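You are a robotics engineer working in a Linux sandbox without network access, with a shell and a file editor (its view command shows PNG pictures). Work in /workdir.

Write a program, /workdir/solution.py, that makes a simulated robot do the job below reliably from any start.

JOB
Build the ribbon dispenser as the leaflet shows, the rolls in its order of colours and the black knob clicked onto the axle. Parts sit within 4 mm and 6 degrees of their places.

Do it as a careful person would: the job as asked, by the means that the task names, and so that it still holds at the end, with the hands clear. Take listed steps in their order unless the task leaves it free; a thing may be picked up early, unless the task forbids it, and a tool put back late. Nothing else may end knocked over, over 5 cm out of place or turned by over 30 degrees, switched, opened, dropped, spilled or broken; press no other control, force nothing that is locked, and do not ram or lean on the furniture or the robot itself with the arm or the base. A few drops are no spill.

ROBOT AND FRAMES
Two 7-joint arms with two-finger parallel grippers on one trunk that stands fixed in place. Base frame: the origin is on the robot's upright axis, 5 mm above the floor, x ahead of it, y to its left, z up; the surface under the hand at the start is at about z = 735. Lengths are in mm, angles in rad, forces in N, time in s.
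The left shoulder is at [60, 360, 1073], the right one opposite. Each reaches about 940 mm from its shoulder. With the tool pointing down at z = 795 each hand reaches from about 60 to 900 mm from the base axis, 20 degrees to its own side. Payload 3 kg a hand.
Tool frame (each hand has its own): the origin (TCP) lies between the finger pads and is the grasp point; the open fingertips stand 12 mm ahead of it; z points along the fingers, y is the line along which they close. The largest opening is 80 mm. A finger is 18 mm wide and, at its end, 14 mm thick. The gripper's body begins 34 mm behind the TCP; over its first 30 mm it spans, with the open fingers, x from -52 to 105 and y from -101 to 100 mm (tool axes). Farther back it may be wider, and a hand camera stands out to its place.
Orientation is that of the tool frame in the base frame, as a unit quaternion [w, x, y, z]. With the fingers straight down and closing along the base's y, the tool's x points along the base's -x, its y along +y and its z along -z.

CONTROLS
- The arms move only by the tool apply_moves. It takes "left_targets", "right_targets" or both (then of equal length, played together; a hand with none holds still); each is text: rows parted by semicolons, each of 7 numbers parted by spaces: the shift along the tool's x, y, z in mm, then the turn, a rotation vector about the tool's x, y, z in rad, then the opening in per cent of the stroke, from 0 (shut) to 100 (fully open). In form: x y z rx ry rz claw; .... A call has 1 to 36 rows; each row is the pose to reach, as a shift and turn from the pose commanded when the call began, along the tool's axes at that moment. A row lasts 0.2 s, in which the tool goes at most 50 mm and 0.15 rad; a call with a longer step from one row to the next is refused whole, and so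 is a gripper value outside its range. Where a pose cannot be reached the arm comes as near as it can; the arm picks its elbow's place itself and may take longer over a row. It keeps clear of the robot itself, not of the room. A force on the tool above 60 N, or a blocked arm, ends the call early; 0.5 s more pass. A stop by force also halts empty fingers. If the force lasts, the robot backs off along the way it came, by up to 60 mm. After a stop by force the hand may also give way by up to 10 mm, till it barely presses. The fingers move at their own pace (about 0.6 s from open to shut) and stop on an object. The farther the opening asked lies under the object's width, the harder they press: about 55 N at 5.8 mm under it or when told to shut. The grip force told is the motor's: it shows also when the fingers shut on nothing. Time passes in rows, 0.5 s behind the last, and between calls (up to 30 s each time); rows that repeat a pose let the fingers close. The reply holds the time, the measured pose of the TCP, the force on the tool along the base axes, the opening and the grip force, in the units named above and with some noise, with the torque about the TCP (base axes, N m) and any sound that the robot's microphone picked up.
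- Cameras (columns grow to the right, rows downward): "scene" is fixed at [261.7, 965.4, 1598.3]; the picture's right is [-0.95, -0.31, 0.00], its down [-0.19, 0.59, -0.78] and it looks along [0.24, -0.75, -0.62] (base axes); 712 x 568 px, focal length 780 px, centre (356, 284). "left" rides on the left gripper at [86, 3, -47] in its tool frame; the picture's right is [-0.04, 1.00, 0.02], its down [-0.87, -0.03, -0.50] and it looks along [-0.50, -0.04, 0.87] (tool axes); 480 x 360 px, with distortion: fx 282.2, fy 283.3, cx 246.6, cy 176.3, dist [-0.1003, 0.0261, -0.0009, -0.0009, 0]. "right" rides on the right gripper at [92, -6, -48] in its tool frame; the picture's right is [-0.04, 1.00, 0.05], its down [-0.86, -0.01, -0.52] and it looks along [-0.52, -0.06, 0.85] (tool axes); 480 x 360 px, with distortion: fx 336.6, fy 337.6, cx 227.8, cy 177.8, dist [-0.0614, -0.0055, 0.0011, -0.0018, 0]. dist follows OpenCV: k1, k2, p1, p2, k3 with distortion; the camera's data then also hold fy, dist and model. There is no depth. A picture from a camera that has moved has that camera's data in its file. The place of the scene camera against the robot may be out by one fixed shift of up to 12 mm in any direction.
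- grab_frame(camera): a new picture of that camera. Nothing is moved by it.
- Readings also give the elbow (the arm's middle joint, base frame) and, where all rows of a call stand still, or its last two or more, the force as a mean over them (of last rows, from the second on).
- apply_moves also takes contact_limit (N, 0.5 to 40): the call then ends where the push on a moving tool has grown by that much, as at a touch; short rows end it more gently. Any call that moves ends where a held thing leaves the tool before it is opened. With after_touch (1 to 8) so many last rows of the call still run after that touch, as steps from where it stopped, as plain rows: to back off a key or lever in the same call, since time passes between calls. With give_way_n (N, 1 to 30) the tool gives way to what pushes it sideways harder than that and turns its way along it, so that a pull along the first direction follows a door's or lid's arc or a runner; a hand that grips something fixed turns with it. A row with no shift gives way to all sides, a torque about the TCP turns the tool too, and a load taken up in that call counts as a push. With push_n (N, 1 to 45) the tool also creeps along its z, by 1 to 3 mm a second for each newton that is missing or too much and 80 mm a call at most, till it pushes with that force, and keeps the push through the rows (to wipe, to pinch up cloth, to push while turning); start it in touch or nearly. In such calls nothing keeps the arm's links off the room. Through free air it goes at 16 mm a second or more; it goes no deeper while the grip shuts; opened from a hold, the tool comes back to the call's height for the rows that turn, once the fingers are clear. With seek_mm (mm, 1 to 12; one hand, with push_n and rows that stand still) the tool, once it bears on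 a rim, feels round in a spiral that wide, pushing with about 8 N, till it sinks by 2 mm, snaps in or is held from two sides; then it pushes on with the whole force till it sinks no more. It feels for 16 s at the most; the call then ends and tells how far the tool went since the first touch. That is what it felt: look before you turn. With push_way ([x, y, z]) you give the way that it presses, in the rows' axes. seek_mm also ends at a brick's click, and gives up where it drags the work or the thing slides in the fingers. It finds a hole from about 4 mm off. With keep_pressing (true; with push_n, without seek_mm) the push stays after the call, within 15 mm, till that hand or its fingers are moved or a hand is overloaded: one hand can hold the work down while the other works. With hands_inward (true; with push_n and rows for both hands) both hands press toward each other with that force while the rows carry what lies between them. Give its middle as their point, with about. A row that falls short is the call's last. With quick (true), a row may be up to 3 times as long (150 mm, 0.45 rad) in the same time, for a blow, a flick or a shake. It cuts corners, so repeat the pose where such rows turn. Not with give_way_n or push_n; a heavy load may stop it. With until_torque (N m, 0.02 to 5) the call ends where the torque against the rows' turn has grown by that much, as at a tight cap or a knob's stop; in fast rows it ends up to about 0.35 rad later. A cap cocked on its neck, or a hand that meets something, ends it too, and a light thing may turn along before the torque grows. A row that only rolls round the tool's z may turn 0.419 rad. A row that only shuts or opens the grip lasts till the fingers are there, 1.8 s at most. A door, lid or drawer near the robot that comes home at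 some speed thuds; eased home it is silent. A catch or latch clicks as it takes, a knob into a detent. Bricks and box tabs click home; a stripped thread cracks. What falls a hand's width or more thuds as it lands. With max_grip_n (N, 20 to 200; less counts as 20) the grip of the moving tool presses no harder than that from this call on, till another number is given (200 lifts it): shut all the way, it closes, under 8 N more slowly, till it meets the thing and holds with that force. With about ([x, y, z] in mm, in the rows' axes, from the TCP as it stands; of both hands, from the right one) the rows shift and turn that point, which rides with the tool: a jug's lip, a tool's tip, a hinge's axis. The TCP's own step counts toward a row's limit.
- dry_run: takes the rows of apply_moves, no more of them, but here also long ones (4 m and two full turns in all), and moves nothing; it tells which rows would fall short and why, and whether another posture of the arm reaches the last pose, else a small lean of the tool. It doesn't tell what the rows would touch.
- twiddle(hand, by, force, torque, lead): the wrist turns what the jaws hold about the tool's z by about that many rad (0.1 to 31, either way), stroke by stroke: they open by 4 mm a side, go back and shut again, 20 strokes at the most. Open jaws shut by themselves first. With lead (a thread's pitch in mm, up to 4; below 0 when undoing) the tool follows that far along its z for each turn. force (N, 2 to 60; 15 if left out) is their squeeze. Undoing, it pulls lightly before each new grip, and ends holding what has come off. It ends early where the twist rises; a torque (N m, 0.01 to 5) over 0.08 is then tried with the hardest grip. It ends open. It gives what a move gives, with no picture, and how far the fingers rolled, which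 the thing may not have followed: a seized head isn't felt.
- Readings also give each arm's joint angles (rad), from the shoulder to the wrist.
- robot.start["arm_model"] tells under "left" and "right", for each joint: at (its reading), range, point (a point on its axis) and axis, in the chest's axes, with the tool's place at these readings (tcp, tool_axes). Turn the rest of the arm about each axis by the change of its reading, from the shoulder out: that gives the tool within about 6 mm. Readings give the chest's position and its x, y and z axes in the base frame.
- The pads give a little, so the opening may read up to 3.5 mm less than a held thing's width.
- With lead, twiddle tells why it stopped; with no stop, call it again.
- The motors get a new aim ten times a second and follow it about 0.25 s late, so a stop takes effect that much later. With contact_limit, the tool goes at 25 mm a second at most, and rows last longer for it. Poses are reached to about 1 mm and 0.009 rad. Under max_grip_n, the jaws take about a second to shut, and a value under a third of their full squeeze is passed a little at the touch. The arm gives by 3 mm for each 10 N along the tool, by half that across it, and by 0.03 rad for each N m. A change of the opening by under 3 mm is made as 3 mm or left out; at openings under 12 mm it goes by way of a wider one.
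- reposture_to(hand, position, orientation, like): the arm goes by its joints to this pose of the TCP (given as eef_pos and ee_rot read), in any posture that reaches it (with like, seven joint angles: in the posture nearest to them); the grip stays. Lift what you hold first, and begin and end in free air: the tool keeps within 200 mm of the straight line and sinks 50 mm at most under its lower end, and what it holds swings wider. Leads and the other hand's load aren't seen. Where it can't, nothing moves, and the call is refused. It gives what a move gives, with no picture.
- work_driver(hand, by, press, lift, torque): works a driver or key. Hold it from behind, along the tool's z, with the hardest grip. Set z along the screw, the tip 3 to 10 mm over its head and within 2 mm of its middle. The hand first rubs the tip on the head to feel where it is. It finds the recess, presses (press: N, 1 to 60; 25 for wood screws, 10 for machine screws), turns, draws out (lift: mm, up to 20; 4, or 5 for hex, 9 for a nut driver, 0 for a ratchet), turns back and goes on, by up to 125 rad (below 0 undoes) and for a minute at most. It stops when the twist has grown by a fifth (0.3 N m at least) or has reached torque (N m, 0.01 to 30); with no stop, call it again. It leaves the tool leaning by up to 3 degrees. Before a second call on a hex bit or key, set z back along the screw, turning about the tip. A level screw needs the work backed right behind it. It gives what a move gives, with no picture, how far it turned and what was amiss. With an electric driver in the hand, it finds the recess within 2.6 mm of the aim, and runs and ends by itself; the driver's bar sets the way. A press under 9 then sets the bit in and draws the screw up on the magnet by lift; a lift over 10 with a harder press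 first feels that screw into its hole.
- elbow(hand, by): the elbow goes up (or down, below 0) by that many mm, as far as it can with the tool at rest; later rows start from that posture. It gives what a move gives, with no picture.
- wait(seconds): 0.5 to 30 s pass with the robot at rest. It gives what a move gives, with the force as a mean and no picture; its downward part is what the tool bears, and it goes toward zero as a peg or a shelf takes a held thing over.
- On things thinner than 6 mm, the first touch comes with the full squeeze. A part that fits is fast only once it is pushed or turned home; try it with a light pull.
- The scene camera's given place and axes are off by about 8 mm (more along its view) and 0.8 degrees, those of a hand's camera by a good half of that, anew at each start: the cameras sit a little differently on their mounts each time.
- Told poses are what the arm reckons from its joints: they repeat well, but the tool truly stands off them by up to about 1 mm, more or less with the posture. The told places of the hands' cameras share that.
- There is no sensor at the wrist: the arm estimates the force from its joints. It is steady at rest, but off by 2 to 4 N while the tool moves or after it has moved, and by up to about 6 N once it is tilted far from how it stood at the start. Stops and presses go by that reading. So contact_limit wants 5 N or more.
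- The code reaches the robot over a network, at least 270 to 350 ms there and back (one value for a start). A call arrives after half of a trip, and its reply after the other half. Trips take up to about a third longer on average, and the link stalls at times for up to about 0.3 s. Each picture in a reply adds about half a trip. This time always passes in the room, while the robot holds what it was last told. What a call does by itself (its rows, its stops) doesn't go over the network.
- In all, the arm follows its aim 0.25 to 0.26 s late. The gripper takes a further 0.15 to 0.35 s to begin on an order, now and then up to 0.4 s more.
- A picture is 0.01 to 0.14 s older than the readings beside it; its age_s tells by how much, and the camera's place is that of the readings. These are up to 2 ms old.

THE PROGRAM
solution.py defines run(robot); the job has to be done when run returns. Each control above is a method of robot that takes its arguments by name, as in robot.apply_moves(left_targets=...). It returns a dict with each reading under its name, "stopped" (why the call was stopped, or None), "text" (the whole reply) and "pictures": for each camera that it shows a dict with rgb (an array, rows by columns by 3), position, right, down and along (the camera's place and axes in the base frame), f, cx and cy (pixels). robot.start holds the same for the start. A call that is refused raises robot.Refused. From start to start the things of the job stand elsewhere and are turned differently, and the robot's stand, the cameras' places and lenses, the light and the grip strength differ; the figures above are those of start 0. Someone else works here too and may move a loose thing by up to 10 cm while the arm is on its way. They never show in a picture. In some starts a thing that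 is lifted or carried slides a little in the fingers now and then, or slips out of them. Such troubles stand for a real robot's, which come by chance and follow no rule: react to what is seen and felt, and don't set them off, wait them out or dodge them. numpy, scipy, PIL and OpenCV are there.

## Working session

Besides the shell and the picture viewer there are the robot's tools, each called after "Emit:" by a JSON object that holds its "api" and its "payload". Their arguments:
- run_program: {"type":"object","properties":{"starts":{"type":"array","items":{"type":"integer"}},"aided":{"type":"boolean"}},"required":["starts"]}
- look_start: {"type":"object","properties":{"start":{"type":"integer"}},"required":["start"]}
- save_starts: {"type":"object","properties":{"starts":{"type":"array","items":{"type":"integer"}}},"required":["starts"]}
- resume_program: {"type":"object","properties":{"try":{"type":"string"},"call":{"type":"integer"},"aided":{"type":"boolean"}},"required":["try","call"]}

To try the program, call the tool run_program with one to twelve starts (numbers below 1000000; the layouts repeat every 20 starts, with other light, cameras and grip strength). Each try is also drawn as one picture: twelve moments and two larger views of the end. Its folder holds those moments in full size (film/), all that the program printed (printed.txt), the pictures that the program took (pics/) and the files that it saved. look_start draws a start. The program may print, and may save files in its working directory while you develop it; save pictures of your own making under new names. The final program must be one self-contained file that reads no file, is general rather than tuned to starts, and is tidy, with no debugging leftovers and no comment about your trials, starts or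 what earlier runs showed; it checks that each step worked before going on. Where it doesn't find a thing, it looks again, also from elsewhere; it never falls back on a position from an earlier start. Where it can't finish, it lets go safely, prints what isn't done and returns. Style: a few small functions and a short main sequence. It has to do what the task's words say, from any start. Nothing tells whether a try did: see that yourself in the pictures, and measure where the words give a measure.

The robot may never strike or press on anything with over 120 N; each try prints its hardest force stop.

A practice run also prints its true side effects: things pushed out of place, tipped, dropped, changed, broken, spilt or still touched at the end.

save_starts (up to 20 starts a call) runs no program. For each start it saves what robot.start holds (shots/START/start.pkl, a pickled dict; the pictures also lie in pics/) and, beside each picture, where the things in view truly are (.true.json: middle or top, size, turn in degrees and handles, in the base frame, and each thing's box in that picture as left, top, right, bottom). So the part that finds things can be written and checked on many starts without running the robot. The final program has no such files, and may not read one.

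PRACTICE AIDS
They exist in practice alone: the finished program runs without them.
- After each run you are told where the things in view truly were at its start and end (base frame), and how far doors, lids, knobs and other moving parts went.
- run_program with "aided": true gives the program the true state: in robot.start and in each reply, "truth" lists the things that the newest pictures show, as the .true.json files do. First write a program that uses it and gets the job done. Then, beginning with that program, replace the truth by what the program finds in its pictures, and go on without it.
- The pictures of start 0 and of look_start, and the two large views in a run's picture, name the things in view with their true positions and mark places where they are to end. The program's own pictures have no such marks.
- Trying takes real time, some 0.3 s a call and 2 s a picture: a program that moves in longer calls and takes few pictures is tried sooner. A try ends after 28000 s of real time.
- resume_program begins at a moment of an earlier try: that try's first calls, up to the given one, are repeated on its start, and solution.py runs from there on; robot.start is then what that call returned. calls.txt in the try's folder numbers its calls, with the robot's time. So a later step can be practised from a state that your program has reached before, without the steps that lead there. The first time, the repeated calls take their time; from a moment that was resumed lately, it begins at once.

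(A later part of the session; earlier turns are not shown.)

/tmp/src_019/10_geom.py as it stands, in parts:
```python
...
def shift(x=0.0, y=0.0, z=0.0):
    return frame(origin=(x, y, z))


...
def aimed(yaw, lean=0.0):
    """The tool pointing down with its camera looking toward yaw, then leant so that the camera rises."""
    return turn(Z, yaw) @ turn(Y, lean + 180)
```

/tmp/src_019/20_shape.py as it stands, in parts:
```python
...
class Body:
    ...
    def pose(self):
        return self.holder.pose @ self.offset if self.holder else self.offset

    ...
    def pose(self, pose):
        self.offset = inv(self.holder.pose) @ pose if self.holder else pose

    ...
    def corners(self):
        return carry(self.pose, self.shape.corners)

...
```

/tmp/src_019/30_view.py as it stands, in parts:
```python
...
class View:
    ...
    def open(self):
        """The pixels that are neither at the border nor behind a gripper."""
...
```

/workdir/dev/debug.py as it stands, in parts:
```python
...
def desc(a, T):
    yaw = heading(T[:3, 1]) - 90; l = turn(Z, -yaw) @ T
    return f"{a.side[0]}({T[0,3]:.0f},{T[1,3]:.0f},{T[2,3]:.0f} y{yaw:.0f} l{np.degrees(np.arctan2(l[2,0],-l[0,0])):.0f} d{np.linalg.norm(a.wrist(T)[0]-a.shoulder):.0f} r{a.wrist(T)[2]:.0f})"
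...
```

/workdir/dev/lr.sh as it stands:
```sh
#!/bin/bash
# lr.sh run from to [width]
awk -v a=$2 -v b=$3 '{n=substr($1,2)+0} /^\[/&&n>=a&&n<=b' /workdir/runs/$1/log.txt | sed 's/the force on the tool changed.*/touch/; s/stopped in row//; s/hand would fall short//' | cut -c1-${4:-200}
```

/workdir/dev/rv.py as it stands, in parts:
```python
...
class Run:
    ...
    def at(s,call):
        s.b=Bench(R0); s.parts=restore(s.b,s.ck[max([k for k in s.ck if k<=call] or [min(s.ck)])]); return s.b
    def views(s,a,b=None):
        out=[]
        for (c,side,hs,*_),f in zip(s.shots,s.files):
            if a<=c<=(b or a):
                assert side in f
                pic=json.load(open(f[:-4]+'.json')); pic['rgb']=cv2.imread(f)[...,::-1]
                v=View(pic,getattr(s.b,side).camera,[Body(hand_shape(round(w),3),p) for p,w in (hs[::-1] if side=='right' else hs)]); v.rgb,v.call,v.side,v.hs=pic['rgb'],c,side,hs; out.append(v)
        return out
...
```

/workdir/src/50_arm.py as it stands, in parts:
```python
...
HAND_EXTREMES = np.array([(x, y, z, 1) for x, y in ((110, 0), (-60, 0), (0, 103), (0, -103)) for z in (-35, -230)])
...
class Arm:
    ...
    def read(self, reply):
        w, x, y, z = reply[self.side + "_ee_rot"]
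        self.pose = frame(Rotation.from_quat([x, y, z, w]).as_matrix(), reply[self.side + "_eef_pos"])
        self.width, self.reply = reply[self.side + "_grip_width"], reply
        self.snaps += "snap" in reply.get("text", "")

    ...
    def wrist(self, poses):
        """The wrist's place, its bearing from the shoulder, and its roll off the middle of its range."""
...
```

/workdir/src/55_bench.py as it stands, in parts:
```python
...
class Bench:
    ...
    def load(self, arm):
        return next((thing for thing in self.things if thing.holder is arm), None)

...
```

```bash
cd /workdir; cat src/30_view.py src/35_fit.py src/60_survey.py; cat dev/debug.py
```

```text
# ---------------------------------------------------------------- pictures

DIRECTIONS = 12


def ramp(value, low, high):
    return np.clip((value - low) / (high - low), 0, 1)


def blur(image, sigma):
    return cv2.GaussianBlur(image, (0, 0), sigma)


def direction_of(run):
    return np.rint(np.arctan2(run[..., 1], run[..., 0]) * (DIRECTIONS / np.pi)).astype(int) % DIRECTIONS


def hue_match(hue, name):
    return np.abs((hue - HUES[name] + 180) % 360 - 180)


def neutral_colour(rgb, guess):
    """The colour in which this picture shows grey things; the guess if it shows too few."""
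    pixels = cv2.resize(rgb, (80, 60), interpolation=cv2.INTER_AREA).reshape(-1, 3) + 1.0
    for limit in (0.35, 0.15, 0.1) if guess is None else (0.15, 0.1):
        tint = np.ptp(np.log(pixels / (1 if guess is None else guess)), axis=1)
        grey = pixels[(tint < limit) & (pixels.sum(1) > 0.6 * np.percentile(pixels.sum(1), 95))]
        guess = np.median(grey, axis=0) if len(grey) > 300 else guess
    return np.full(3, 170.0) if guess is None else guess


def told_pose(picture):
    axes = np.transpose([picture["right"], picture["down"], picture["along"]])
    return frame(Rotation.from_matrix(axes).as_matrix(), picture["position"])


class View:
    """One picture of a hand camera, with its lens and its pose."""

    def __init__(self, picture, camera, hands):
        self.told, self.camera, self.hands, self.sway = told_pose(picture), camera, hands, np.zeros(6)
        self.focal = (picture["f"], picture.get("fy", picture["f"]))
        self.centre = (picture["cx"], picture["cy"])
        self.distortion = [float(k) for k in picture.get("dist", [0] * 5)]
        camera.grey = neutral_colour(picture["rgb"], camera.grey)
        self.image = blur((picture["rgb"] / camera.grey).astype(np.float32), 0.7)
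        self.size = np.array(self.image.shape[1::-1])
        self.explained = np.zeros((DIRECTIONS, *self.image.shape[:2]), bool)

    @property
    def pose(self):
        return self.told @ twist(self.camera.error) @ twist(self.sway)

    def lens(self, local):
        """Pixels of points given in the camera's frame."""
        depth = np.maximum(local[..., 2], 1)
        x, y = local[..., 0] / depth, local[..., 1] / depth
        k1, k2, p1, p2, k3 = self.distortion
        r = np.minimum(x * x + y * y, 1.8)
        gain = 1 + r * (k1 + r * (k2 + r * k3)) + np.clip(2 * (p1 * y + p2 * x), -0.1, 0.1)
        return np.stack([(x * gain + p2 * r) * self.focal[0] + self.centre[0],
                         (y * gain + p1 * r) * self.focal[1] + self.centre[1]], axis=-1)

    def project(self, points):
        return self.lens(carry(inv(self.pose), points))

    def index(self, pixels):
        whole = np.clip(pixels + 0.5, 0, self.size - 1).astype(np.int32)
        return whole[..., 1], whole[..., 0]

    def shows(self, points):
        return self.open[self.index(self.project(points))]

    def visible(self, body, others):
        """The edge points of a body that nothing hides, and their edge rows."""
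        eye = self.pose[:3, 3]
        local, seen = outline(body.shape.edges, carry(inv(body.pose), eye))
        points = carry(body.pose, local)
        seen = seen & self.shows(points)
        for other in {body, *others, *self.hands[1:]}:
            seen[seen] = ~other.hides(eye, points[seen] + 2.5 * unit(eye - points[seen]) * (other is not body))
        return points[seen], body.shape.edges[seen]

    def explain(self, bodies):
        """Note which edges belong to known bodies, so that a search passes them over."""
        marks = np.zeros(self.explained.shape, np.uint8)
        for body in bodies:
            points, edges = self.visible(body, bodies)
            pixels = self.project(points)
            run = self.project(points + edges[:, 3:6] @ body.pose[:3, :3].T) - pixels
            marks[((direction_of(run) + np.c_[-1:2]) % DIRECTIONS, *self.index(pixels))] = 1
        self.explained = np.array([cv2.dilate(layer, np.ones((3, 3))) > 0 for layer in marks])

    def open(self):
        """The pixels that are neither at the border nor behind a gripper."""
        grid = np.mgrid[1.5:self.size[0]:4, 1.5:self.size[1]:4].T
        matrix = np.array([[self.focal[0], 0, self.centre[0]], [0, self.focal[1], self.centre[1]], [0, 0, 1]])
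        flat = cv2.undistortPoints(grid.reshape(-1, 1, 2), matrix, np.array(self.distortion))[:, 0]
        far = carry(self.pose, 200 * np.c_[flat, np.ones(len(flat))])
        clear = ~self.hands[0].hides(self.pose[:3, 3], far).reshape(grid.shape[:2])
        return np.pad(clear[1:-1, 1:-1], 1).repeat(4, 0).repeat(4, 1)

    def contrast(self):
        """Brightness and two colour differences, against the brightness nearby."""
        mix = np.float32([[0.33, 0.34, 0.33], [1.2, 0, -1.2], [-0.6, 1.2, -0.6]])
        return self.image @ mix.T / np.sqrt(blur(self.image.mean(2), 8) + 0.05)[..., None]

    def edge_maps(self):
        """How much each pixel looks like an edge of each direction, with wide and with narrow leeway."""
        dy, dx = np.gradient(blur(self.contrast, 0.7), axis=(0, 1))
        tensor = ((dx + 1j * dy) ** 2).sum(2)
        strength, angle = np.sqrt(np.abs(tensor)), np.angle(tensor) / 2
        strength = ramp(strength, 0.006, 0.04) * (strength / (cv2.dilate(strength, np.ones((3, 3))) + 1e-6)) ** 2
        maps = [np.float32(strength * np.sin(angle - k * np.pi / DIRECTIONS) ** 12) for k in range(DIRECTIONS)]
        return [np.float16([blur(cv2.dilate(m, np.ones((size, size))), size / 4) for m in maps]) for size in (7, 3)]

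    def materials(self):
        """How much each pixel looks like wood, plain grey, black, steel and each ribbon."""
        hue, saturation, value = cv2.split(cv2.cvtColor(self.image + 0.02, cv2.COLOR_RGB2HSV))
        plain = ramp(saturation, 0.3, 0.15)
        maps = [ramp(saturation, 0.17, 0.33) * ramp(np.abs(hue - 31), 28, 17), plain * ramp(value, 0.25, 0.45),
                ramp(value, 0.6, 0.35) * ramp(saturation, 0.45, 0.28), ramp(saturation, 0.4, 0.15)]
        for name in HUES:
            leeway = 9 if name in ("red", "orange", "yellow") else 20
            maps.append(ramp(hue_match(hue, name), 2 * leeway, leeway) * ramp(saturation * leeway ** 0.5, 1.5, 2.2))
        return np.float16(maps)

    def find_edges(self, pixels, along, outward, materials, reach):
        """For each pixel the offset to the likeliest edge across it, and how clear that edge is."""
        offsets = np.arange(-reach - 1, reach + 1.1, 0.5)
        grid = pixels[:, None] + offsets[:, None] * outward[:, None]
        profile = sum(cv2.remap(self.contrast, np.float32(grid + k * along[:, None]), None, cv2.INTER_CUBIC)
                      for k in (-1.5, 0, 1.5)) / 3
        change = profile[:, 2:] - profile[:, :-2]
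        slope = np.linalg.norm(change, axis=2)
        change[materials == STEEL] = np.maximum(change[materials == STEEL], 0)
        for material, mix in ((STEEL, (0.6, 1, 0)), (BLACK, (1, 1, 0)), (PLAIN, (-1, 0.25, 0))):
            slope[materials == material] = np.maximum(change[materials == material] @ mix, 0)
        inner, offsets = slope[:, 1:-1], offsets[2:-2]
        peaks = (inner >= slope[:, :-2]) & (inner > slope[:, 2:])
        best = np.argmax(peaks * np.sqrt(inner) * np.exp(-(offsets / reach) ** 2), axis=1)
        rows = np.arange(len(best))
        before, at, after = slope[rows, best], slope[rows, best + 1], slope[rows, best + 2]
        fine = 0.25 * (before - after) / np.minimum(before - 2 * at + after, -1e-9)
        glow = 0.45 * (materials == PLAIN)
        return offsets[best] + np.clip(fine, -0.5, 0.5) - glow, ramp(at, 0.008, 0.035) * peaks[rows, best]


class Camera:
    """What is known of one hand's camera: its told pose on the hand, the error of that, its colour cast."""

    def __init__(self, mount):
        self.mount, self.error, self.grey = mount, np.zeros(6), None


# ---------------------------------------------------------------- fitting shapes to pictures

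# A leeway's columns are the shifts and turns, in a body's own axes, by which it may be off.
LOOSE = np.diag([10, 10, 10, 0.2, 0.2, 0.2])
LEVEL = np.diag([10, 10, 10, 1e-4, 1e-4, 0.2])
GROUNDED = np.diag([10, 10, 1e-3, 1e-4, 1e-4, 0.2])
MOUNT_ERROR = np.diag([4, 4, 7, 0.01, 0.01, 0.01])
SWAY = np.diag([0.3, 0.3, 0.3, 0.001, 0.001, 0.001])


def likeness(shape, poses, views, level, count):
    """How well a shape matches the views at each of many poses, from 0 to 1."""
    edges, patches, materials = shape.samples(count), np.float32(shape.spots[:, :6]), shape.spots[:, 6].astype(int)
    kinds = np.float32(materials[:, None] == np.unique(materials))
    sums, colours = np.zeros((2, len(poses))), np.zeros((2, len(poses), kinds.shape[1]))
    for view in views:
        shown = np.flatnonzero(view.shows(poses[:, :3, 3]))
        for some in np.array_split(shown, len(shown) * count // 60000 + 1):
            local = np.float32(inv(view.pose) @ poses[some])
            axes, origin = np.ascontiguousarray(local[:, :3, :3].transpose(0, 2, 1)), local[:, None, :3, 3]
            eye = -(axes * origin).sum(2)
            points, facing = outline(edges, eye)
            points, along = points @ axes + origin, edges[:, 3:6] @ axes
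            direction = direction_of(along[..., :2] * points[..., 2:] - points[..., :2] * along[..., 2:])
            at = view.index(view.lens(points))
            seen = facing & view.open[at]
            fresh = np.float32(seen & ~view.explained[(direction, *at)])
            sums[:, some] += (view.edge_maps[level][(direction, *at)] * fresh).sum(1), (seen + fresh).sum(1) / 2
            at = view.index(view.lens(patches[:, :3] @ axes + origin))
            slant = eye @ patches[:, 3:].T - 0.3 * np.outer(np.linalg.norm(eye, axis=1), patches[:, 3:].any(1))
            seen = (slant >= 0) & view.open[at]
            colours[:, some] += (view.materials[(materials, *at)] * seen) @ kinds, seen @ kinds
    coloured = colours[0].sum(1) / (colours[1].sum(1) + 0.1 * len(patches))
    none_lacking = ramp((colours[0] + 1) / (colours[1] + 1), 0.1, 0.5).min(1)
    return sums[0] / (sums[1] + 0.2 * count) * coloured * none_lacking


def search(shape, seeds, views, leeway, ground):
    """The few poses, near any of the seeds and on the ground if one is given, at which a shape matches best."""
    random = np.random.default_rng(0)
    extent = np.ptp(shape.corners, axis=0)
    poses, scores = seeds, likeness(shape, seeds, views, 0, 40)
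    for step, (keep, size) in enumerate(((400, 1), (150, 0.7), (60, 0.5), (30, 0.3), (15, 0.2), (8, 0.1))):
        parents = distinct(poses, scores, keep, extent.max())
        poses = np.repeat(parents, 5000 // (1 + step) // len(parents), axis=0)
        noise = random.normal(0, [0.6, 0.6, 0.6, 0.4, 0.4, 0.4], (len(poses), 6)) @ leeway.T
        noise *= size * random.uniform(0.2, 1.5, (len(poses), 1))
        noise[::5, 0] *= max(1, extent[0] / 35)
        if ground:
            noise[::2, 3:] = poses[::2, 2, :3] * noise[::2, 5:]
            poses[::7, :2, :3] *= -1
        poses[:, :3, 3] += np.einsum("nij,nj->ni", poses[:, :3, :3], noise[:, :3])
        poses[:, :3, :3] = poses[:, :3, :3] @ Rotation.from_rotvec(noise[:, 3:]).as_matrix()
        poses = np.concatenate([parents, poses])
        poses[:, 2, 3] -= ground.misfit(poses, shape, 2 + 10 * size) if ground else 0
        scores = likeness(shape, poses, views, int(step > 1), 90 + 40 * step)
    return distinct(poses, scores, 4, extent.max())


def distinct(poses, scores, count, extent):
    """The best poses, leaving out those next to a better one and not taking too many from one place."""
    best = np.argsort(-scores)[:count * 20 + 2000]
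    poses, scores, kept = poses[best], scores[best] + 1e-9, []
    while len(kept) < count and scores.any():
        kept.append(poses[np.argmax(scores)])
        turned, apart = np.linalg.norm(poses[:, :3, ::3] - kept[-1][:3, ::3], axis=1).T
        scores = scores * ((apart > 6) | (turned * extent > 12)) * np.exp(-1.2 / count * (apart < 25 + extent / 2))
    return np.array(kept)


def sight(body, view, others, reach):
    """A body's visible edge points in a view: where, their pull per mm, their miss in pixels, their weight."""
    points, edges = view.visible(body, others)
    off_the_ground = (points[:, 2] > body.corners[:, 2].min() + 1.2) | (edges[:, 13] != WOOD) | body.held
    points, edges = points[off_the_ground], edges[off_the_ground]
    if not len(points):
        return points, points, np.zeros(0), np.zeros(0)
    pixels = view.project(points)
    per_mm = np.stack([view.project(points + 0.01 * axis) - pixels for axis in (X, Y, Z)], axis=2) / 0.01
    along = np.einsum("nij,nj->ni", per_mm, edges[:, 3:6] @ body.pose[:3, :3].T)
    outward = unit(along)[:, ::-1] * [1, -1]
    inside = view.project(carry(body.pose, edges[:, :3] - 0.5 * (edges[:, 6:9] + edges[:, 9:12])))
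    outward *= np.where(((pixels - inside) * outward).sum(1, keepdims=True) < 0, -1, 1)
    miss, weight = view.find_edges(pixels, unit(along), outward, edges[:, 13], reach)
    return points, np.einsum("ni,nij->nj", outward, per_mm), miss, weight


def leverage(pose, points, pull):
    """How the points' pixels follow a small shift and turn of a frame, in its own axes."""
    return np.c_[pull @ pose[:3, :3], np.cross(points - pose[:3, 3], pull) @ pose[:3, :3]]


def fit(leeways, views, others=(), reaches=(6, 4, 3, 2, 2), calibrate=False):
    """Move bodies, each within its leeway, until their edges lie on those in the views.

    Each view may sway a little. To calibrate, the cameras' errors and the bodies' size are found as
    well; the factor by which the size changed is returned.
    """
    cameras = list({view.camera: None for view in views}) if calibrate else []
    slots = {item: slice(6 * i, 6 * i + 6) for i, item in enumerate([*leeways, *views, *cameras])}
    state = np.concatenate([np.zeros(6 * len(leeways)), *[v.sway for v in views], *[c.error for c in cameras], [0]])
    starts = {body: (body.pose, body.shape) for body in leeways}
    spread = block_diag(*leeways.values(), *[SWAY] * len(views), *[MOUNT_ERROR] * len(cameras), 0.05)
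    prior = inv(spread @ spread.T)
    for reach in reaches:
        rows, misses, weights = [], [], []
        for view, body in itertools.product(views, leeways):
            points, pull, miss, weight = sight(body, view, {*others, *leeways} - {body}, reach)
            row = np.zeros((len(points), len(state)))
            row[:, slots[body]] = leverage(body.pose, points, pull)
            row[:, slots[view]] = -leverage(view.pose, points, pull)
            if calibrate:
                row[:, slots[view.camera]] = row[:, slots[view]]
                row[:, -1] = (pull * (points - body.pose[:3, 3])).sum(1)
            rows.append(row), misses.append(miss), weights.append(weight)
        state = state + robust_step(np.vstack(rows), np.concatenate(misses), np.concatenate(weights), prior, state, reach)
< truncated lines 276-305 >
...one):
    """Put a body at the pose, near any of the seeds, that the views bear out best."""
    trials = []
    for body.pose in search(body.shape, seeds, views, leeway, ground):
        fit({body: leeway}, views, others, (4, 3, 2, 2))
        score = likeness(body.shape, body.pose[None], views, 1, 300)[0]
        possible = not (ground and ground.misfit(body.pose[None], body.shape, 3.5)[0])
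        trials.append((body.pose, body.support, score * possible))
    body.pose, body.support, body.score = max(trials, key=lambda trial: trial[1] * trial[2])


def calibrate(body, views):
    """Find the cameras' errors from many views of one body; returns the body's change of size."""
    for view in views:
        alone = Body(body.shape)
        locate(alone, body.pose[None], [view], LEVEL)
        if gap(alone.pose, body.pose)[1] < 10:
            view.sway = between(view.pose, body.pose @ inv(alone.pose) @ view.pose)
    return fit({body: LEVEL}, views, reaches=(4, 4, 3, 3, 2, 2), calibrate=True)


# ---------------------------------------------------------------- finding things

OVERVIEWS = ((450, 365, 1100, 5), (640, 365, 1060, 10), (640, 110, 1060, 10), (560, 60, 1060, -25), (450, 110, 1100, 5))
ELBOW_ROOM, GIVING_WAY = 290, 0.6
PRINTED_ROLLS = np.linspace([(26.5, 208.5, 0), (26.5, 77.5, 0)], [(70.8, 198.7, 0), (71, 66.5, 0)], 6)


def sweep(bench, aside=0):
    """Pictures of the whole table from high above."""
    views = []
    bench.park(*bench.arms)
    for arm in bench.arms:
        for x, y, z, lean in () if bench.load(arm) else OVERVIEWS:
            arm.go(shift(x - aside / 2, y * arm.sign, z) @ aimed(arm.sign * aside * (y - 200) / 600, lean))
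            views.append(bench.picture(arm))
        bench.park(arm)
    return views


def find(bench, body, views, radius, rests=(SAME,), heights=(0, 6, 6, 12)):
    """Search the views for a body within a radius of where it was thought to be; true if the match is sound."""
    count, random = int(np.clip(0.7 * radius ** 2 * len(rests), 3000, 150000)), np.random.default_rng(0)
    ground, before = Relief(bench.besides(body), bench.table + min(heights)), body.pose
    seeds = np.array(rests)[random.integers(len(rests), size=count)]
    seeds[:, :3, :3] = Rotation.from_rotvec(random.uniform(0, 2 * np.pi, (count, 1)) * Z).as_matrix() @ seeds[:, :3, :3]
    seeds[:, :2, 3] = before[:2, 3] + random.uniform(-radius, radius, (count, 2))
    seeds[:, 2, 3] = bench.table + random.choice(heights, count) - (seeds[:, 2, :3] @ body.shape.corners.T).min(1)
    seeds[:, 2, 3] -= ground.misfit(seeds, body.shape, 11)
    for view in views:
        view.explain(bench.besides(body))
    locate(body, seeds, views, body.leeway, bench.things, ground)
    sound = body.support + body.score > 0.82 and body.support * body.score > 0.14
    log("find", body, sound, radius, views)
    if not sound:
        body.pose = before
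    elif body not in bench.things:
        bench.things.append(body)
    return sound


def find_fixture(bench, body, views, heights=(0,)):
    """Find one of the large things, looking again from elsewhere if need be."""
    for aside in (0, 60, 120):
        if find(bench, body, sweep(bench, aside) if aside else views, 300 + aside, heights=heights):
            return body
    raise Trouble(f"the {body.name} was not found")


def measure_base(bench, views):
    """Find the base and the leaflet; the base tells the table's height, the kit's size and the cameras' errors."""
    scale = 0.96
    rough = find_fixture(bench, Fixture("base", base_shape().scaled(scale), MIDDLE), views, range(-15, 25))
    bench.table, centre = rough.pose[2, 3], rough.pose[:3, 3]
    bench.leaflet = Fixture("leaflet", leaflet_shape(), MIDDLE + 300 * X)
    find_fixture(bench, bench.leaflet, views[3::5], (-12, -6, 0, 6))
    views = [view for view in views if view.shows(centre)]
    for arm in bench.arms:
        views += bench.look_around(arm, centre, (-90, -30, 30, 90), 170, slant=42)
        views += bench.look_around(arm, centre, (80, 0, -80), 170, slant=15)
    scale *= calibrate(rough, views)
    with contextlib.suppress(Trouble):
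        rough.pose = shift(z=feel_height(bench, rough.pose @ shift(0, -44 * scale, FLOOR_Z * scale))) @ rough.pose
        scale *= fit({rough: GROUNDED}, views, reaches=(4, 3, 3, 2, 2), calibrate=True)
    bench.base = bench.things[0] = Base(scale)
    bench.base.pose, bench.table, bench.scale = rough.pose, rough.pose[2, 3], scale


def feel_height(bench, spot):
    """How much higher than it was seen a level spot lies, from a light touch of the shut fingers."""
    arm = bench.nearest(spot[:3, 3])
    tool = min((spot @ shift(z=FINGERTIP) @ aimed(yaw) for yaw in (-90, 90)), key=arm.strain)
    bench.park(bench.other(arm))
    hover(bench, arm, tool)
    arm.opening = 0
    arm.move(shift(z=8) @ tool, stride=0.4)
    arm.move(shift(z=-8) @ tool, stride=0.03, contact_limit=6)
    rise = arm.pose[2, 3] - tool[2, 3] - GIVING_WAY
    arm.move(bench.above(tool))
    arm.opening = STROKE
    log("felt", rise)
    if abs(rise) > 4.5:
        raise Trouble("the base was not felt where it was seen")
    return rise


def survey(bench):
    """Find the things on the table; returns the parts in the order in which the leaflet adds them."""
    views = sweep(bench)
    measure_base(bench, views)
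    scale = bench.scale
    bench.boards = [find_fixture(bench, Fixture("board", shape.scaled(scale), MIDDLE + 300 * side * Y), views)
                    for shape, side in ((roll_board_shape(), 1), (parts_board_shape(), -1))]
    for arm in bench.arms:
        arm.outermost = max(arm.outermost, *[arm.sign * board.pose[1, 3] + ELBOW_ROOM for board in bench.boards])
    rolls = [Roll(scale, colour, pocket) for pocket, colour in enumerate(read_leaflet(bench, views))]
    cheeks, rest = [Cheek(scale, end) for end in BOTH], [Axle(scale), Knob(scale), Rail(scale)]
    for board, parts in zip(bench.boards, (rolls, rest[::-1] + cheeks)):
        find_on_board(bench, board, parts, views)
    return cheeks + rolls[::-1] + rest


def find_on_board(bench, board, parts, views):
    centre = board.pose[:3, 3]
    views = [view for view in views if view.shows(centre)][:2]
    for yaws in ((-60, 0, 60), (-110, -30, 30, 110)):
        missing = [part for part in parts if part not in bench.things]
        close = bench.look_around(bench.nearest(centre), centre, yaws, 290) if missing else []
        for part in missing:
            part.holder, part.offset = board, SAME
            if find(bench, part, close + views, 230, part.rests[:1]):
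                part.settle(bench.relief(part))


def read_leaflet(bench, views):
    """The colours of the rolls from left to right, once two close pictures agree on them."""
    fit({bench.leaflet: LOOSE}, views)
    orders = []
    for arm, slant in itertools.chain(zip(bench.arms, (0, 0)), zip(bench.arms, (0.4, -0.4))):
        sheet = bench.leaflet.pose @ SHEET
        bench.park(bench.other(arm))
        view = bench.look(arm, carry(sheet, (50, 160, 0)), [slant * sheet[:3, 0] - sheet[:3, 2]], 270)
        orders.append(printed_order(view, sheet))
        if orders.count(orders[-1]) > 1:
            return orders[-1]
    raise Trouble("the leaflet's order of colours could not be read")


def printed_order(view, sheet):
    readings = []
    for du, dv in itertools.product(range(-3, 4), (-2, 0, 2)):
        pixels = np.float32(view.project(carry(sheet @ shift(du, dv), PRINTED_ROLLS)))
        hue = cv2.cvtColor(cv2.remap(view.image, pixels, None, cv2.INTER_LINEAR), cv2.COLOR_RGB2HSV)[..., 0]
        misfit = np.transpose([np.minimum(hue_match(hue, name), 60).sum(1) for name in HUES])
        pockets, colours = linear_sum_assignment(misfit)
        readings.append((misfit[pockets, colours].sum(), list(colours)))
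    return min(readings)[1]




# ================= development hooks
import pickle, time, os, sys, json
np.set_printoptions(precision=2, suppress=True, linewidth=250)
DBG = dict(calls=0, truth=[], n=0, shots=[], bench=None, clock=0)
def desc(a, T):
    yaw = heading(T[:3, 1]) - 90; l = turn(Z, -yaw) @ T
    return f"{a.side[0]}({T[0,3]:.0f},{T[1,3]:.0f},{T[2,3]:.0f} y{yaw:.0f} l{np.degrees(np.arctan2(l[2,0],-l[0,0])):.0f} d{np.linalg.norm(a.wrist(T)[0]-a.shoulder):.0f} r{a.wrist(T)[2]:.0f})"
def fmt(v):
    if isinstance(v, Move): return f"w{v.width} {desc(v.arm,v.start)}>{desc(v.arm,v.end)}" + (" via" if v.lies is not None else "")
    if isinstance(v, Body): return f"{v.name} s{v.support:.2f}" + (f" e{truth_error(v)}" if DBG["truth"] and isinstance(v, Part) else "")
    if isinstance(v, np.ndarray) and v.shape == (6,): return str(np.r_[v[:3], np.degrees(v[3:])].round(1))
    if isinstance(v, (float, np.floating)): return "%.2f" % v
    if isinstance(v, tuple): return "(" + " ".join(map(fmt, v)) + ")"
    return str(v)
def log(*a):
    if isinstance(a[-1], list) and isinstance(a[-1][0], View):
        b, views, a = a[1], a[-1], a[:-1]
        if a[0] == "find": a += (b.score, b.pose[:3, 3].round(1), b.pose[:3, 0])
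        if a[0] != "find" or not a[2] or a[3] not in (230, 300): overlay(a[0] + " " + b.name, [b], [v for v in views if v.shows(b.pose[:3, 3])] or views, DBG["bench"].things)
    with open("log.txt", "a") as f: f.write(f"[{DBG['calls']} {DBG['clock']:.0f}s] " + " ".join(map(fmt, a)) + "\n")
class Spy:
    def __init__(self, robot): self.r = robot; self.start = robot.start; self.Refused = robot.Refused
    def __getattr__(self, name):
        f = getattr(self.r, name)
        def call(**k):
            DBG["calls"] += 1
            try: r = f(**k)
            except self.Refused as e: log("   REFUSED", name, str(e)[:150]); raise
            DBG["clock"] = r.get("clock", DBG["clock"])
            if name == "grab_frame":
                DBG["truth"] = r.get("truth", []); b = DBG["bench"]
                DBG["shots"].append((DBG["calls"], k["camera"], [(a.pose, a.width) for a in b.arms], DBG["truth"], state(b) if hasattr(b, "parts") else None))
            elif name == "dry_run":
                if "every row" not in r["text"]: log("   dry:", r["text"][:260].replace("\n", " "))
            else:
                if r.get("right_elbow", [0, 0])[1] < min(-400, 100 - DBG["bench"].right.outermost): log("   ELBOW", r["right_elbow"], r["right_eef_pos"], r["right_joint angles"], DBG["bench"].right.outermost)
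                extra = [l for l in r["text"].split("\n") if not l.startswith(("left_", "right_", "clock", "chest", "left joints", "right joints"))]
                if r["stopped"] or "reach" in r["text"] or any(w in r["text"].lower() for w in ("leant", "click", "thud", "heard", "microphone")) or "push_n" in k: log("   move:", {x: y for x, y in k.items() if "targets" not in x and x != "push_way"}, " | ".join(extra).replace("the commanded pose now lies on the row's line, as far along as the tool got", "").replace("the force on the tool changed by as much as was asked", "touch").replace("the commanded pose is now the measured one", "=measured")[:420], *[s[0] + str(np.r_[r[s + "_wrist_force"], r[s + "_ft_torque"]]) + str(np.round(r[s + "_eef_pos"])) for s in ("left", "right") if s + "_targets" in k or "push_n" in k])
            return r
        return call
_init = Bench.__init__
def _binit(self, robot): _init(self, Spy(robot)); DBG["bench"] = self
Bench.__init__ = _binit
def truth_error(p):
    ts = [t for t in DBG["truth"] if p.name.split()[-1] in t["name"]]
    c = p.corners; own = (p.shape.corners.max(0) + p.shape.corners.min(0)) / 2
    return min((carry(p.pose, own) - t["centre"] for t in ts), key=np.linalg.norm).round(1) if ts else None
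def overlay(tag, bodies, views, others):
    ims = []
    for v in views[:4]:
        im = cv2.resize(np.uint8(np.clip(v.image[..., ::-1] * 190, 0, 255)), None, fx=1.6, fy=1.6, interpolation=cv2.INTER_CUBIC)
        for b in bodies:
            P, _, m, w = sight(b, v, {*bodies, *others} - {b}, 2)
            if len(P):
                for p, e, w1 in zip(v.project(P), m, w): cv2.circle(im, tuple((((p + .5) * 1.6 - .5) * 8).astype(int)), 5, (255, 0, 0) if w1 < .3 else (0, 255, 0) if abs(e) < .8 else (0, 0, 255), -1, cv2.LINE_AA, 3)
        ims.append(im[::-1, ::-1])
    if len(ims) == 3: ims.append(ims[0] * 0)
    DBG["n"] += 1
    if ims: cv2.imwrite(f"f{DBG['calls']:03d}_{tag.replace(' ','_')}.jpg", np.vstack([np.hstack(ims[i:i + 2]) for i in range(0, len(ims), 2)]), [cv2.IMWRITE_JPEG_QUALITY, 80])
_follow = follow
def follow(bench, body, views):
    r = _follow(bench, body, views)
    if isinstance(body, Part): overlay("follow " + body.name, [body], views, bench.things)
    return r
TRIES = 4
def state(bench):
    parts = bench.parts
    def who(h): return None if h is None else bench.boards.index(h) if h in bench.boards else getattr(h, "side", "base")
    return dict(table=bench.table, scale=parts[0].lead / type(parts[0]).lead, order=[list(HUES).index(p.name.split()[0]) for p in parts[2:8]], rev=True, outer=[a.outermost for a in bench.arms],
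              flags=[(p.done, p.needs_snap) for p in [bench.base, *parts]], known=[p in bench.things for p in parts],
              arms=[(a.aim, a.opening, a.camera.error, a.camera.grey, a.camera.mount) for a in bench.arms],
              things=[(t.offset, who(t.holder), getattr(t, "width", 0)) for t in [bench.base, bench.leaflet, *bench.boards, *parts]])
def checkpoint(bench):
    bench.robot.wait(seconds=0.5)
    DBG.setdefault("ck", {})[DBG["calls"]] = state(bench); log("checkpoint")

def restore(bench, st):
    s = st["scale"]; bench.table = st["table"]
    for a, (aim, op, err, grey, mount) in zip(bench.arms, st["arms"]): a.aim, a.opening, a.camera.error, a.camera.grey, a.camera.mount = aim, op, err, grey, mount
    bench.base, bench.leaflet, bench.boards = Base(s), Fixture("leaflet", leaflet_shape(), X), [Fixture("board", roll_board_shape().scaled(s), X), Fixture("board", parts_board_shape().scaled(s), X)]
    bench.scale = s
    parts = [Cheek(s, -1), Cheek(s, 1), *[Roll(s, c, 5 - i if st.get("rev") else i) for i, c in enumerate(st["order"])], Axle(s), Knob(s), Rail(s)]
    bench.things = [bench.base, bench.leaflet, *bench.boards, *parts]
    for t, (off, who, w) in zip(bench.things, st["things"]): t.offset, t.holder, t.width = off, bench.boards[who] if isinstance(who, int) else who and getattr(bench, who), w
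    for p, f in zip([bench.base, *parts], st.get("flags", ())): p.done, p.needs_snap = f
    for a, o in zip(bench.arms, st.get("outer", ())): a.outermost = o
    for p, k in zip(parts, st.get("known", ())):
        if not k: bench.things.remove(p)
    return parts

_run0 = run
def run(robot):
    try: _run0(robot)
    except Exception:
        import traceback; log("CRASH", traceback.format_exc()[-700:]); print("CRASH", traceback.format_exc()[-200:])
    pickle.dump((DBG.get("ck"), DBG["shots"]), open("ck.pkl", "wb")); log("cpu", time.process_time())
```

```bash
cd /workdir; grep ELBOW runs/021_*/log.txt | cut -c1-220; ls runs/021_start12 | head -20; ls runs/021_start12/film; sed -n 450,456p runs/021_start12/calls.txt | cut -c1-300
```

```text
runs/021_start1/log.txt:[63 102s]    ELBOW [335.9, -440.1, 1227.9] [645.1, -112.3, 854.0] [-0.524, 0.922, 0.993, 1.813, -0.63, 0.897, -1.395] 480
runs/021_start11/log.txt:[61 104s]    ELBOW [280.0, -420.0, 1307.0] [696.8, -242.2, 897.4] [-0.492, 0.559, 0.672, 1.995, -0.337, 0.515, -0.436] 480
runs/021_start11/log.txt:[64 108s]    ELBOW [355.1, -431.0, 1194.9] [790.9, -249.0, 897.6] [-0.433, 1.004, 0.806, 1.278, -0.445, 1.129, -1.531] 480
runs/021_start12/log.txt:[62 107s]    ELBOW [331.0, -423.0, 1244.1] [596.6, -58.4, 862.3] [-0.487, 0.869, 1.03, 1.925, -0.639, 0.829, -1.271] 480
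runs/021_start19/log.txt:[148 334s]    ELBOW [366.0, -428.0, 1164.0] [838.4, -187.1, 880.0] [-0.417, 1.11, 0.846, 1.325, -0.489, 0.681, -0.747] 480
runs/021_start19/log.txt:[190 425s]    ELBOW [361.0, -448.1, 1164.0] [846.2, -239.2, 880.3] [-0.483, 1.114, 0.852, 1.311, -0.459, 0.714, -0.831] 480
calls.txt
ck.pkl
f115_follow_base.jpg
f122_follow_base.jpg
f134_find_base.jpg
f146_find_left_cheek.jpg
f149_follow_left_cheek.jpg
f157_follow_left_cheek.jpg
f162_follow_base.jpg
f162_follow_left_cheek.jpg
f167_follow_base.jpg
f178_check_left_cheek.jpg
f178_follow_base.jpg
f190_find_right_cheek.jpg
f193_follow_right_cheek.jpg
f200_follow_right_cheek.jpg
f205_follow_base.jpg
f205_follow_right_cheek.jpg
f210_follow_base.jpg
f220_check_right_cheek.jpg
00_0s.png
01_34s.png
02_79s.png
03_139s.png
04_222s.png
05_322s.png
06_503s.png
07_700s.png
08_912s.png
09_1070s.png
10_1256s.png
11_1437s.png
450 961.6 s apply_moves
451 962.1 s grab_frame
452 967.6 s dry_run
453 970.4 s apply_moves
454 971.6 s apply_moves
455 972.8 s apply_moves
456 974.0 s apply_moves
```

```bash
cd /workdir; dev/lr.sh 021_start12 466 520 220 | head -40; ls shots | head -30
```

```text
[466 989s] find base s0.81 e[0.1 0.4 0.1] True 25 0.28 [611.6 -10.6 733.1] [-0.01 -1.   -0.  ]
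[476 1007s]    follow board s0.97 0.87 [-0.1 -0.  -0.  -0.   0.   0. ]
[476 1007s] find axle s0.64 e[-0.3  1.  -1.8] True 25 0.53 [ 607.7 -343.   747.2] [ 0.59 -0.81  0.02]
[479 1019s] checkpoint
[479 1019s] plan axle w21 r(662,-417,753 y-234 l-24 d589 r96)>r(611,-118,769 y90 l-25 d500 r41)
[482 1025s]    follow axle s0.55 e[ 1.1 -1.5  0.2] 0 [ 2.9 -0.2 -0.1 -0.   0.   0.2]
[482 1025s] pick axle s0.55 e[ 1.1 -1.5  0.2] (2.81 0.22)
[489 1038s]    follow axle s0.33 e[-0.6 -1.7 -0. ] 0 [-44.6   2.1  17.6  -0.3   0.5  -0.7]
[489 1038s] grip axle s0.33 e[-0.6 -1.7 -0. ] [ 0.  0. -0.  0.  0. -0.] 1 19.60
[496 1052s]    follow axle s0.62 e[-0.9 -1.7 -0.1] 0.60 [-0.5  1.5  6.3  0.8  5.7 -0.5]
[499 1065s] grip2 axle s0.62 e[-0.9 -1.7 -0.1] [ 0.   0.7 -0.1 -0.  -0.  -0.4]
[508 1083s]    follow base s0.90 e[ 0.5 -0.5  0.3] 0.80 [ 0.9  0.4 -0.  -0.   0.  -0. ]
[508 1083s] sight base s0.90 e[ 0.5 -0.5  0.3] [ 0.9  0.4  0.  -0.   0.  -0. ]
[508 1083s]    follow axle s0.70 e[ 0.8 -1.6 -0.3] 0.81 [-2.3 -0.3  0.1  3.3  1.3  0.2]
[508 1083s] grip axle s0.70 e[ 0.5  0.6 -0.1] [-2.3 -0.3  0.1 -0.   1.3  0.2] 3 19.60
[512 1094s]    at [193.3  -0.2   0.5   0.1  -0.2   0.3]
[515 1097s]    follow base s0.88 e[0.7 0.4 0.3] 0.78 [-0.9  0.1  0.  -0.   0.  -0. ]
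[515 1097s] in [169.2   0.5   0.3   0.1  -0.2   0.3] base s0.88 e[0.7 0.4 0.3] [-0.9  0.1 -0.   0.  -0.  -0. ]
[518 1112s]    at [32.3  0.7  0.7  0.1 -0.2  0.3]
0
1
10
1006
11
12
13
14
15
16
17
18
19
2
20
26
3
33
4
46
5
6
7
8
9
999999
```

View /workdir/runs/021_start12/film/08_912s.png

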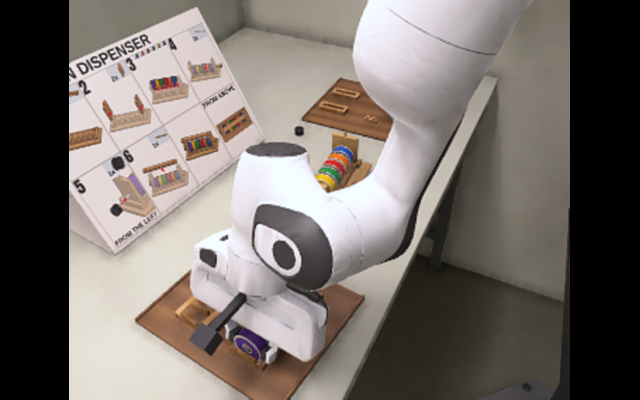

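```bash
cd /workdir; grep -n "^\[45[2-5]" runs/021_start12/log.txt | cut -c1-600; python3 -c "
import pickle;d=pickle.load(open('shots/12/start.pkl','rb'));print({k:v for k,v in d.items() if k not in('pictures','arm_model','text')}); print(d['arm_model']['right'])"
```

```text
154:[453 970s]    move: {} the right forearm leant on something, up to 19 N | stops so far: 1 | stopped in row 10 (right hand): the arm was blocked (forearm on something outside); =measured r[-0.8   0.   -0.1  -0.09 -0.14 -0.07][ 653. -403.  867.]
155:[453 970s] TROUBLE the right arm did not get to its aim
156:[454 972s]    move: {} the right forearm leant on something, up to 5 N | stops so far: 1 l[-0.4   0.5   0.8  -0.12  0.14  0.05][ 410.  365. 1100.]
{'stopped': None, 'clock': 0.0, 'left_eef_pos': [542.4, 221.5, 1028.4], 'left_ee_rot': [0.0, 0.0, 1.0, 0.0], 'left_wrist_force': [0.0, 0.0, 0.0], 'left_ft_torque': [0.0, 0.0, 0.0], 'left_grip_width': 79.9, 'left_gripper_force': 0.1, 'left_joint angles': [0.188, -0.087, 0.091, 2.288, 0.009, 0.941, 0.272], 'left_elbow': [112.1, 342.0, 1395.0], 'right_eef_pos': [601.5, -255.0, 1066.3], 'right_ee_rot': [0.0, 0.0, 1.0, 0.0], 'right_wrist_force': [0.0, 0.0, 0.0], 'right_ft_torque': [0.0, 0.0, 0.0], 'right_grip_width': 79.9, 'right_gripper_force': 0.0, 'right_joint angles': [0.106, 0.017, 0.086, 2.059, -0.002, 1.065, 0.192], 'right_elbow': [146.0, -344.0, 1388.0], 'chest position': [0.1, 0.2, 1073.1], 'chest axes': [[1.0, -0.0002, 0.0], [0.0002, 1.0, 0.0], [0.0, 0.0, 1.0]]}
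{'at': [0.10716, 0.01763, 0.08517, 2.05984, -0.00157, 1.06465, 0.19268], 'range': [[-2.86234, 2.86234], [-1.72788, 1.72788], [-2.86234, 2.86234], [0.10472, 3.03687], [-2.86234, 2.86234], [-0.57596, 3.12414], [-3.64774, 2.07694]], 'point': [[60.0, -360.0, 0.0], [60.0, -360.0, 0.0], [65.5, -359.4, 316.0], [146.5, -343.6, 314.5], [515.4, -271.7, 200.3], [515.4, -271.7, 200.3], [601.7, -254.8, 93.3]], 'axis': [[0.0, 0.0, 1.0], [-0.1069, 0.9943, 0.0], [0.0175, 0.0019, 0.9998], [-0.1911, 0.9816, 0.0015], [0.8581, 0.1678, -0.4852], [-0.1918, 0.9814, 0.0001], [-0.0005, 0.0, -1.0]], 'slides': [False, False, False, False, False, False, False], 'tcp': [601.6, -254.8, -6.7], 'tool_axes': [[-1.0, -0.0003, 0.0005], [-0.0003, 1.0, 0.0], [-0.0005, 0.0, -1.0]]}
```

```bash
cd /workdir; cat > /tmp/b.py <<'E'
exec(open('/workdir/dev/rv.py').read())
r=Run('021_start12'); b=r.at(442)
print([x.pose[:3,3] for x in b.boards], b.right.outermost, b.leaflet.pose[:3,3])
T=shift(653,-403,867)@aimed(126,-25)
print(b.right.wrist(T), T[:3,3]-207*T[:3,2], (T@HAND_EXTREMES.T)[1])
print(b.boards[1].corners[:,1].min())
vs=r.views(443,451)
for v in vs: print(v.call,v.hs[1][0][:3,3], desc(b.right,v.hs[1][0]))
ims=[v.rgb[::-1,::-1,::-1] for v in vs+r.views(10,16)[:3]]
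print(len(ims))
cv2.imwrite('/tmp/o.png',np.vstack([np.hstack(ims[:3]),np.hstack(ims[3:6])]))
E
python3 /tmp/b.py; cat shots/12/pics/*scene.json | head -c 600
```

```text
[array([614.91, 304.36, 733.76]), array([ 628.28, -329.81,  733.96])] 618.8662645045565 [939.47  67.26 733.9 ]
(array([ 622.96, -456.9 , 1083.3 ]), np.float64(-10.014082819384972), np.float64(95.49341415767697)) [ 704.42 -473.77 1054.61] [-495.62 -562.29 -370.97 -437.65 -475.51 -542.18 -354.42 -421.1 ]
-450.0215296396559
445 [ 628.5 -374.9  872.2] r(628,-375,872 y-60 l-0 d480 r-103)
448 [ 630.3 -375.9  872.7] r(630,-376,873 y-0 l-0 d482 r-44)
451 [ 633.  -374.8  872.4] r(633,-375,872 y75 l-0 d485 r32)
6
{"position": [340.8, 718.7, 1373.9], "right": [-0.9247, -0.3807, 0.0], "down": [-0.2417, 0.5872, -0.7725], "along": [0.2941, -0.7144, -0.635], "f": 728.1, "cx": 356.0, "cy": 284.0, "age_s": 0.048}
```

View /tmp/o.png

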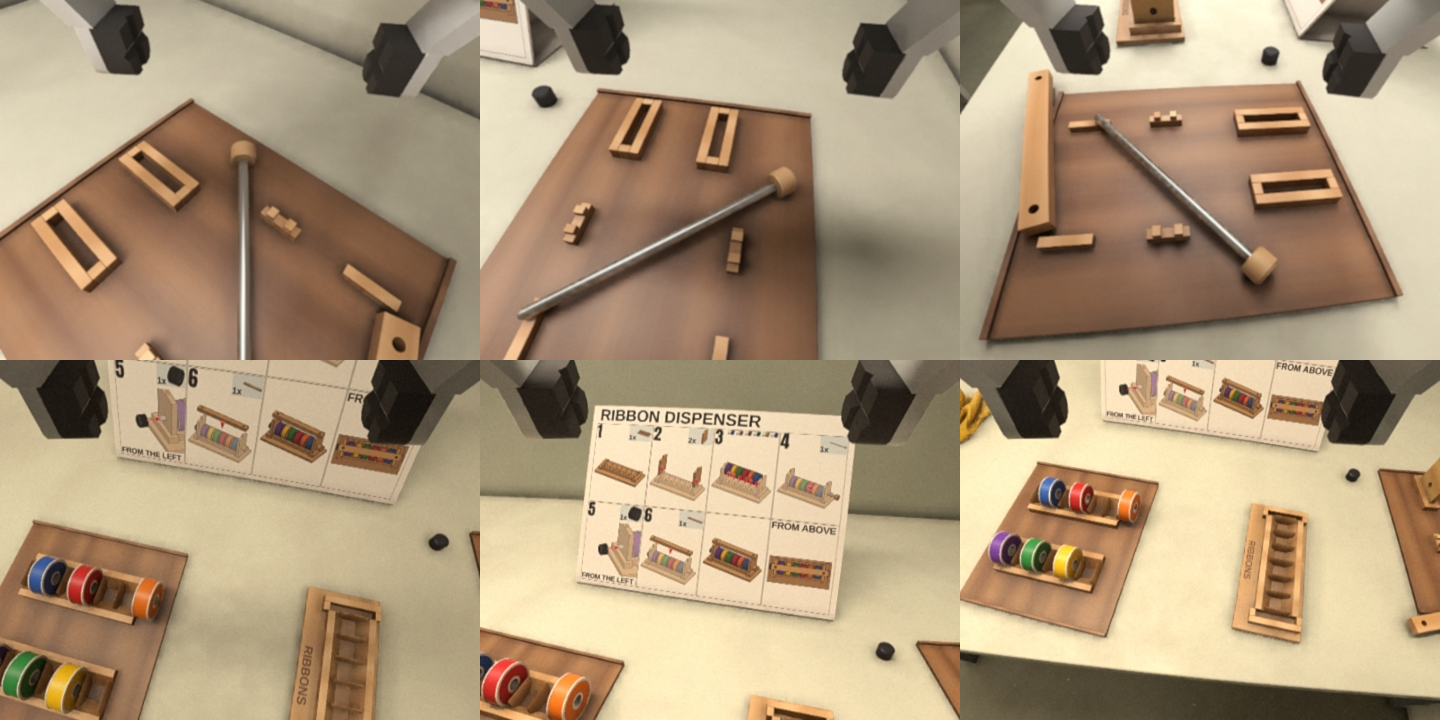

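```bash
cd /workdir; cat >> /tmp/b.py <<'E'
v=vs[0]
def back(v,px,z):
    m=np.array([[v.focal[0],0,v.centre[0]],[0,v.focal[1],v.centre[1]],[0,0,1]])
    f=cv2.undistortPoints(np.float64([[px]]),m,np.array(v.distortion))[0,0]; d=v.pose[:3,:3]@np.r_[f,1]; o=v.pose[:3,3]
    return o+d*(z-o[2])/d[2]
for p in ((190,5),(330,80),(475,160)): print(back(v,(479-p[0],359-p[1]),b.table))
E
python3 /tmp/b.py | tail -3; cat > /tmp/c.py <<'E'
import json,glob,numpy as np
for s in range(20):
    out={}
    for f in glob.glob(f'/workdir/shots/{s}/pics/*.true.json'):
        d=json.load(open(f)); 
        for t in (d if isinstance(d,list) else d.get('things',[])):
            out[t['name']]=t
    print(s,[(k,np.round(v.get('centre',v.get('top'))).astype(int).tolist()) for k,v in out.items() if 'board' in k or 'wall' in k or 'table' in k or 'axle' in k or 'knob' in k])
E
python3 /tmp/c.py
```

```text
[ 926.77 -632.01  733.35]
[ 654.17 -580.88  733.35]
[ 489.24 -555.67  733.35]
0 [('steel axle', [557, -339, 752]), ('black end knob', [584, -369, 748]), ('parts board', [576, -342, 744])]
1 [('steel axle', [639, -359, 748]), ('black end knob', [584, -241, 739]), ('parts board', [665, -363, 741])]
2 [('steel axle', [699, -220, 767]), ('black end knob', [806, -173, 763]), ('parts board', [719, -225, 759])]
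3 [('steel axle', [655, -283, 745]), ('black end knob', [767, -377, 745]), ('parts board', [673, -269, 741])]
4 [('steel axle', [783, -425, 762]), ('black end knob', [796, -509, 763]), ('parts board', [786, -432, 758])]
5 [('steel axle', [615, -251, 755]), ('black end knob', [711, -177, 753]), ('parts board', [585, 415, 751])]
6 [('steel axle', [544, -263, 749]), ('black end knob', [674, -425, 744]), ('parts board', [593, -256, 746])]
7 [('steel axle', [683, -359, 754]), ('black end knob', [771, -429, 755]), ('parts board', [726, -343, 751])]
8 [('steel axle', [681, -188, 760]), ('black end knob', [625, -223, 761]), ('parts board', [681, -184, 757])]
9 [('steel axle', [667, -246, 750]), ('black end knob', [701, -374, 746]), ('parts board', [681, 260, 744])]
10 [('steel axle', [651, -381, 752]), ('black end knob', [785, -290, 748]), ('parts board', [737, 228, 747])]
11 [('steel axle', [712, -438, 764]), ('black end knob', [832, -518, 760]), ('parts board', [731, 161, 758])]
12 [('steel axle', [608, -344, 749]), ('black end knob', [748, -172, 741]), ('parts board', [628, -331, 742])]
13 [('steel axle', [667, -296, 756]), ('black end knob', [774, -396, 752]), ('parts board', [692, -276, 753])]
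14 [('steel axle', [757, -434, 761]), ('black end knob', [877, -546, 756]), ('parts board', [756, 226, 755])]
15 [('steel axle', [597, -316, 767]), ('black end knob', [662, -454, 757]), ('parts board', [616, -310, 758])]
16 [('steel axle', [537, -413, 744]), ('black end knob', [753, -363, 739]), ('parts board', [567, -417, 740])]
17 [('steel axle', [619, -350, 749]), ('black end knob', [645, -419, 745]), ('parts board', [647, -339, 741])]
18 [('steel axle', [716, -441, 750]), ('black end knob', [811, -368, 745]), ('parts board', [737, -440, 741])]
19 [('steel axle', [789, -155, 762]), ('black end knob', [934, -210, 759]), ('parts board', [814, -161, 755])]
```

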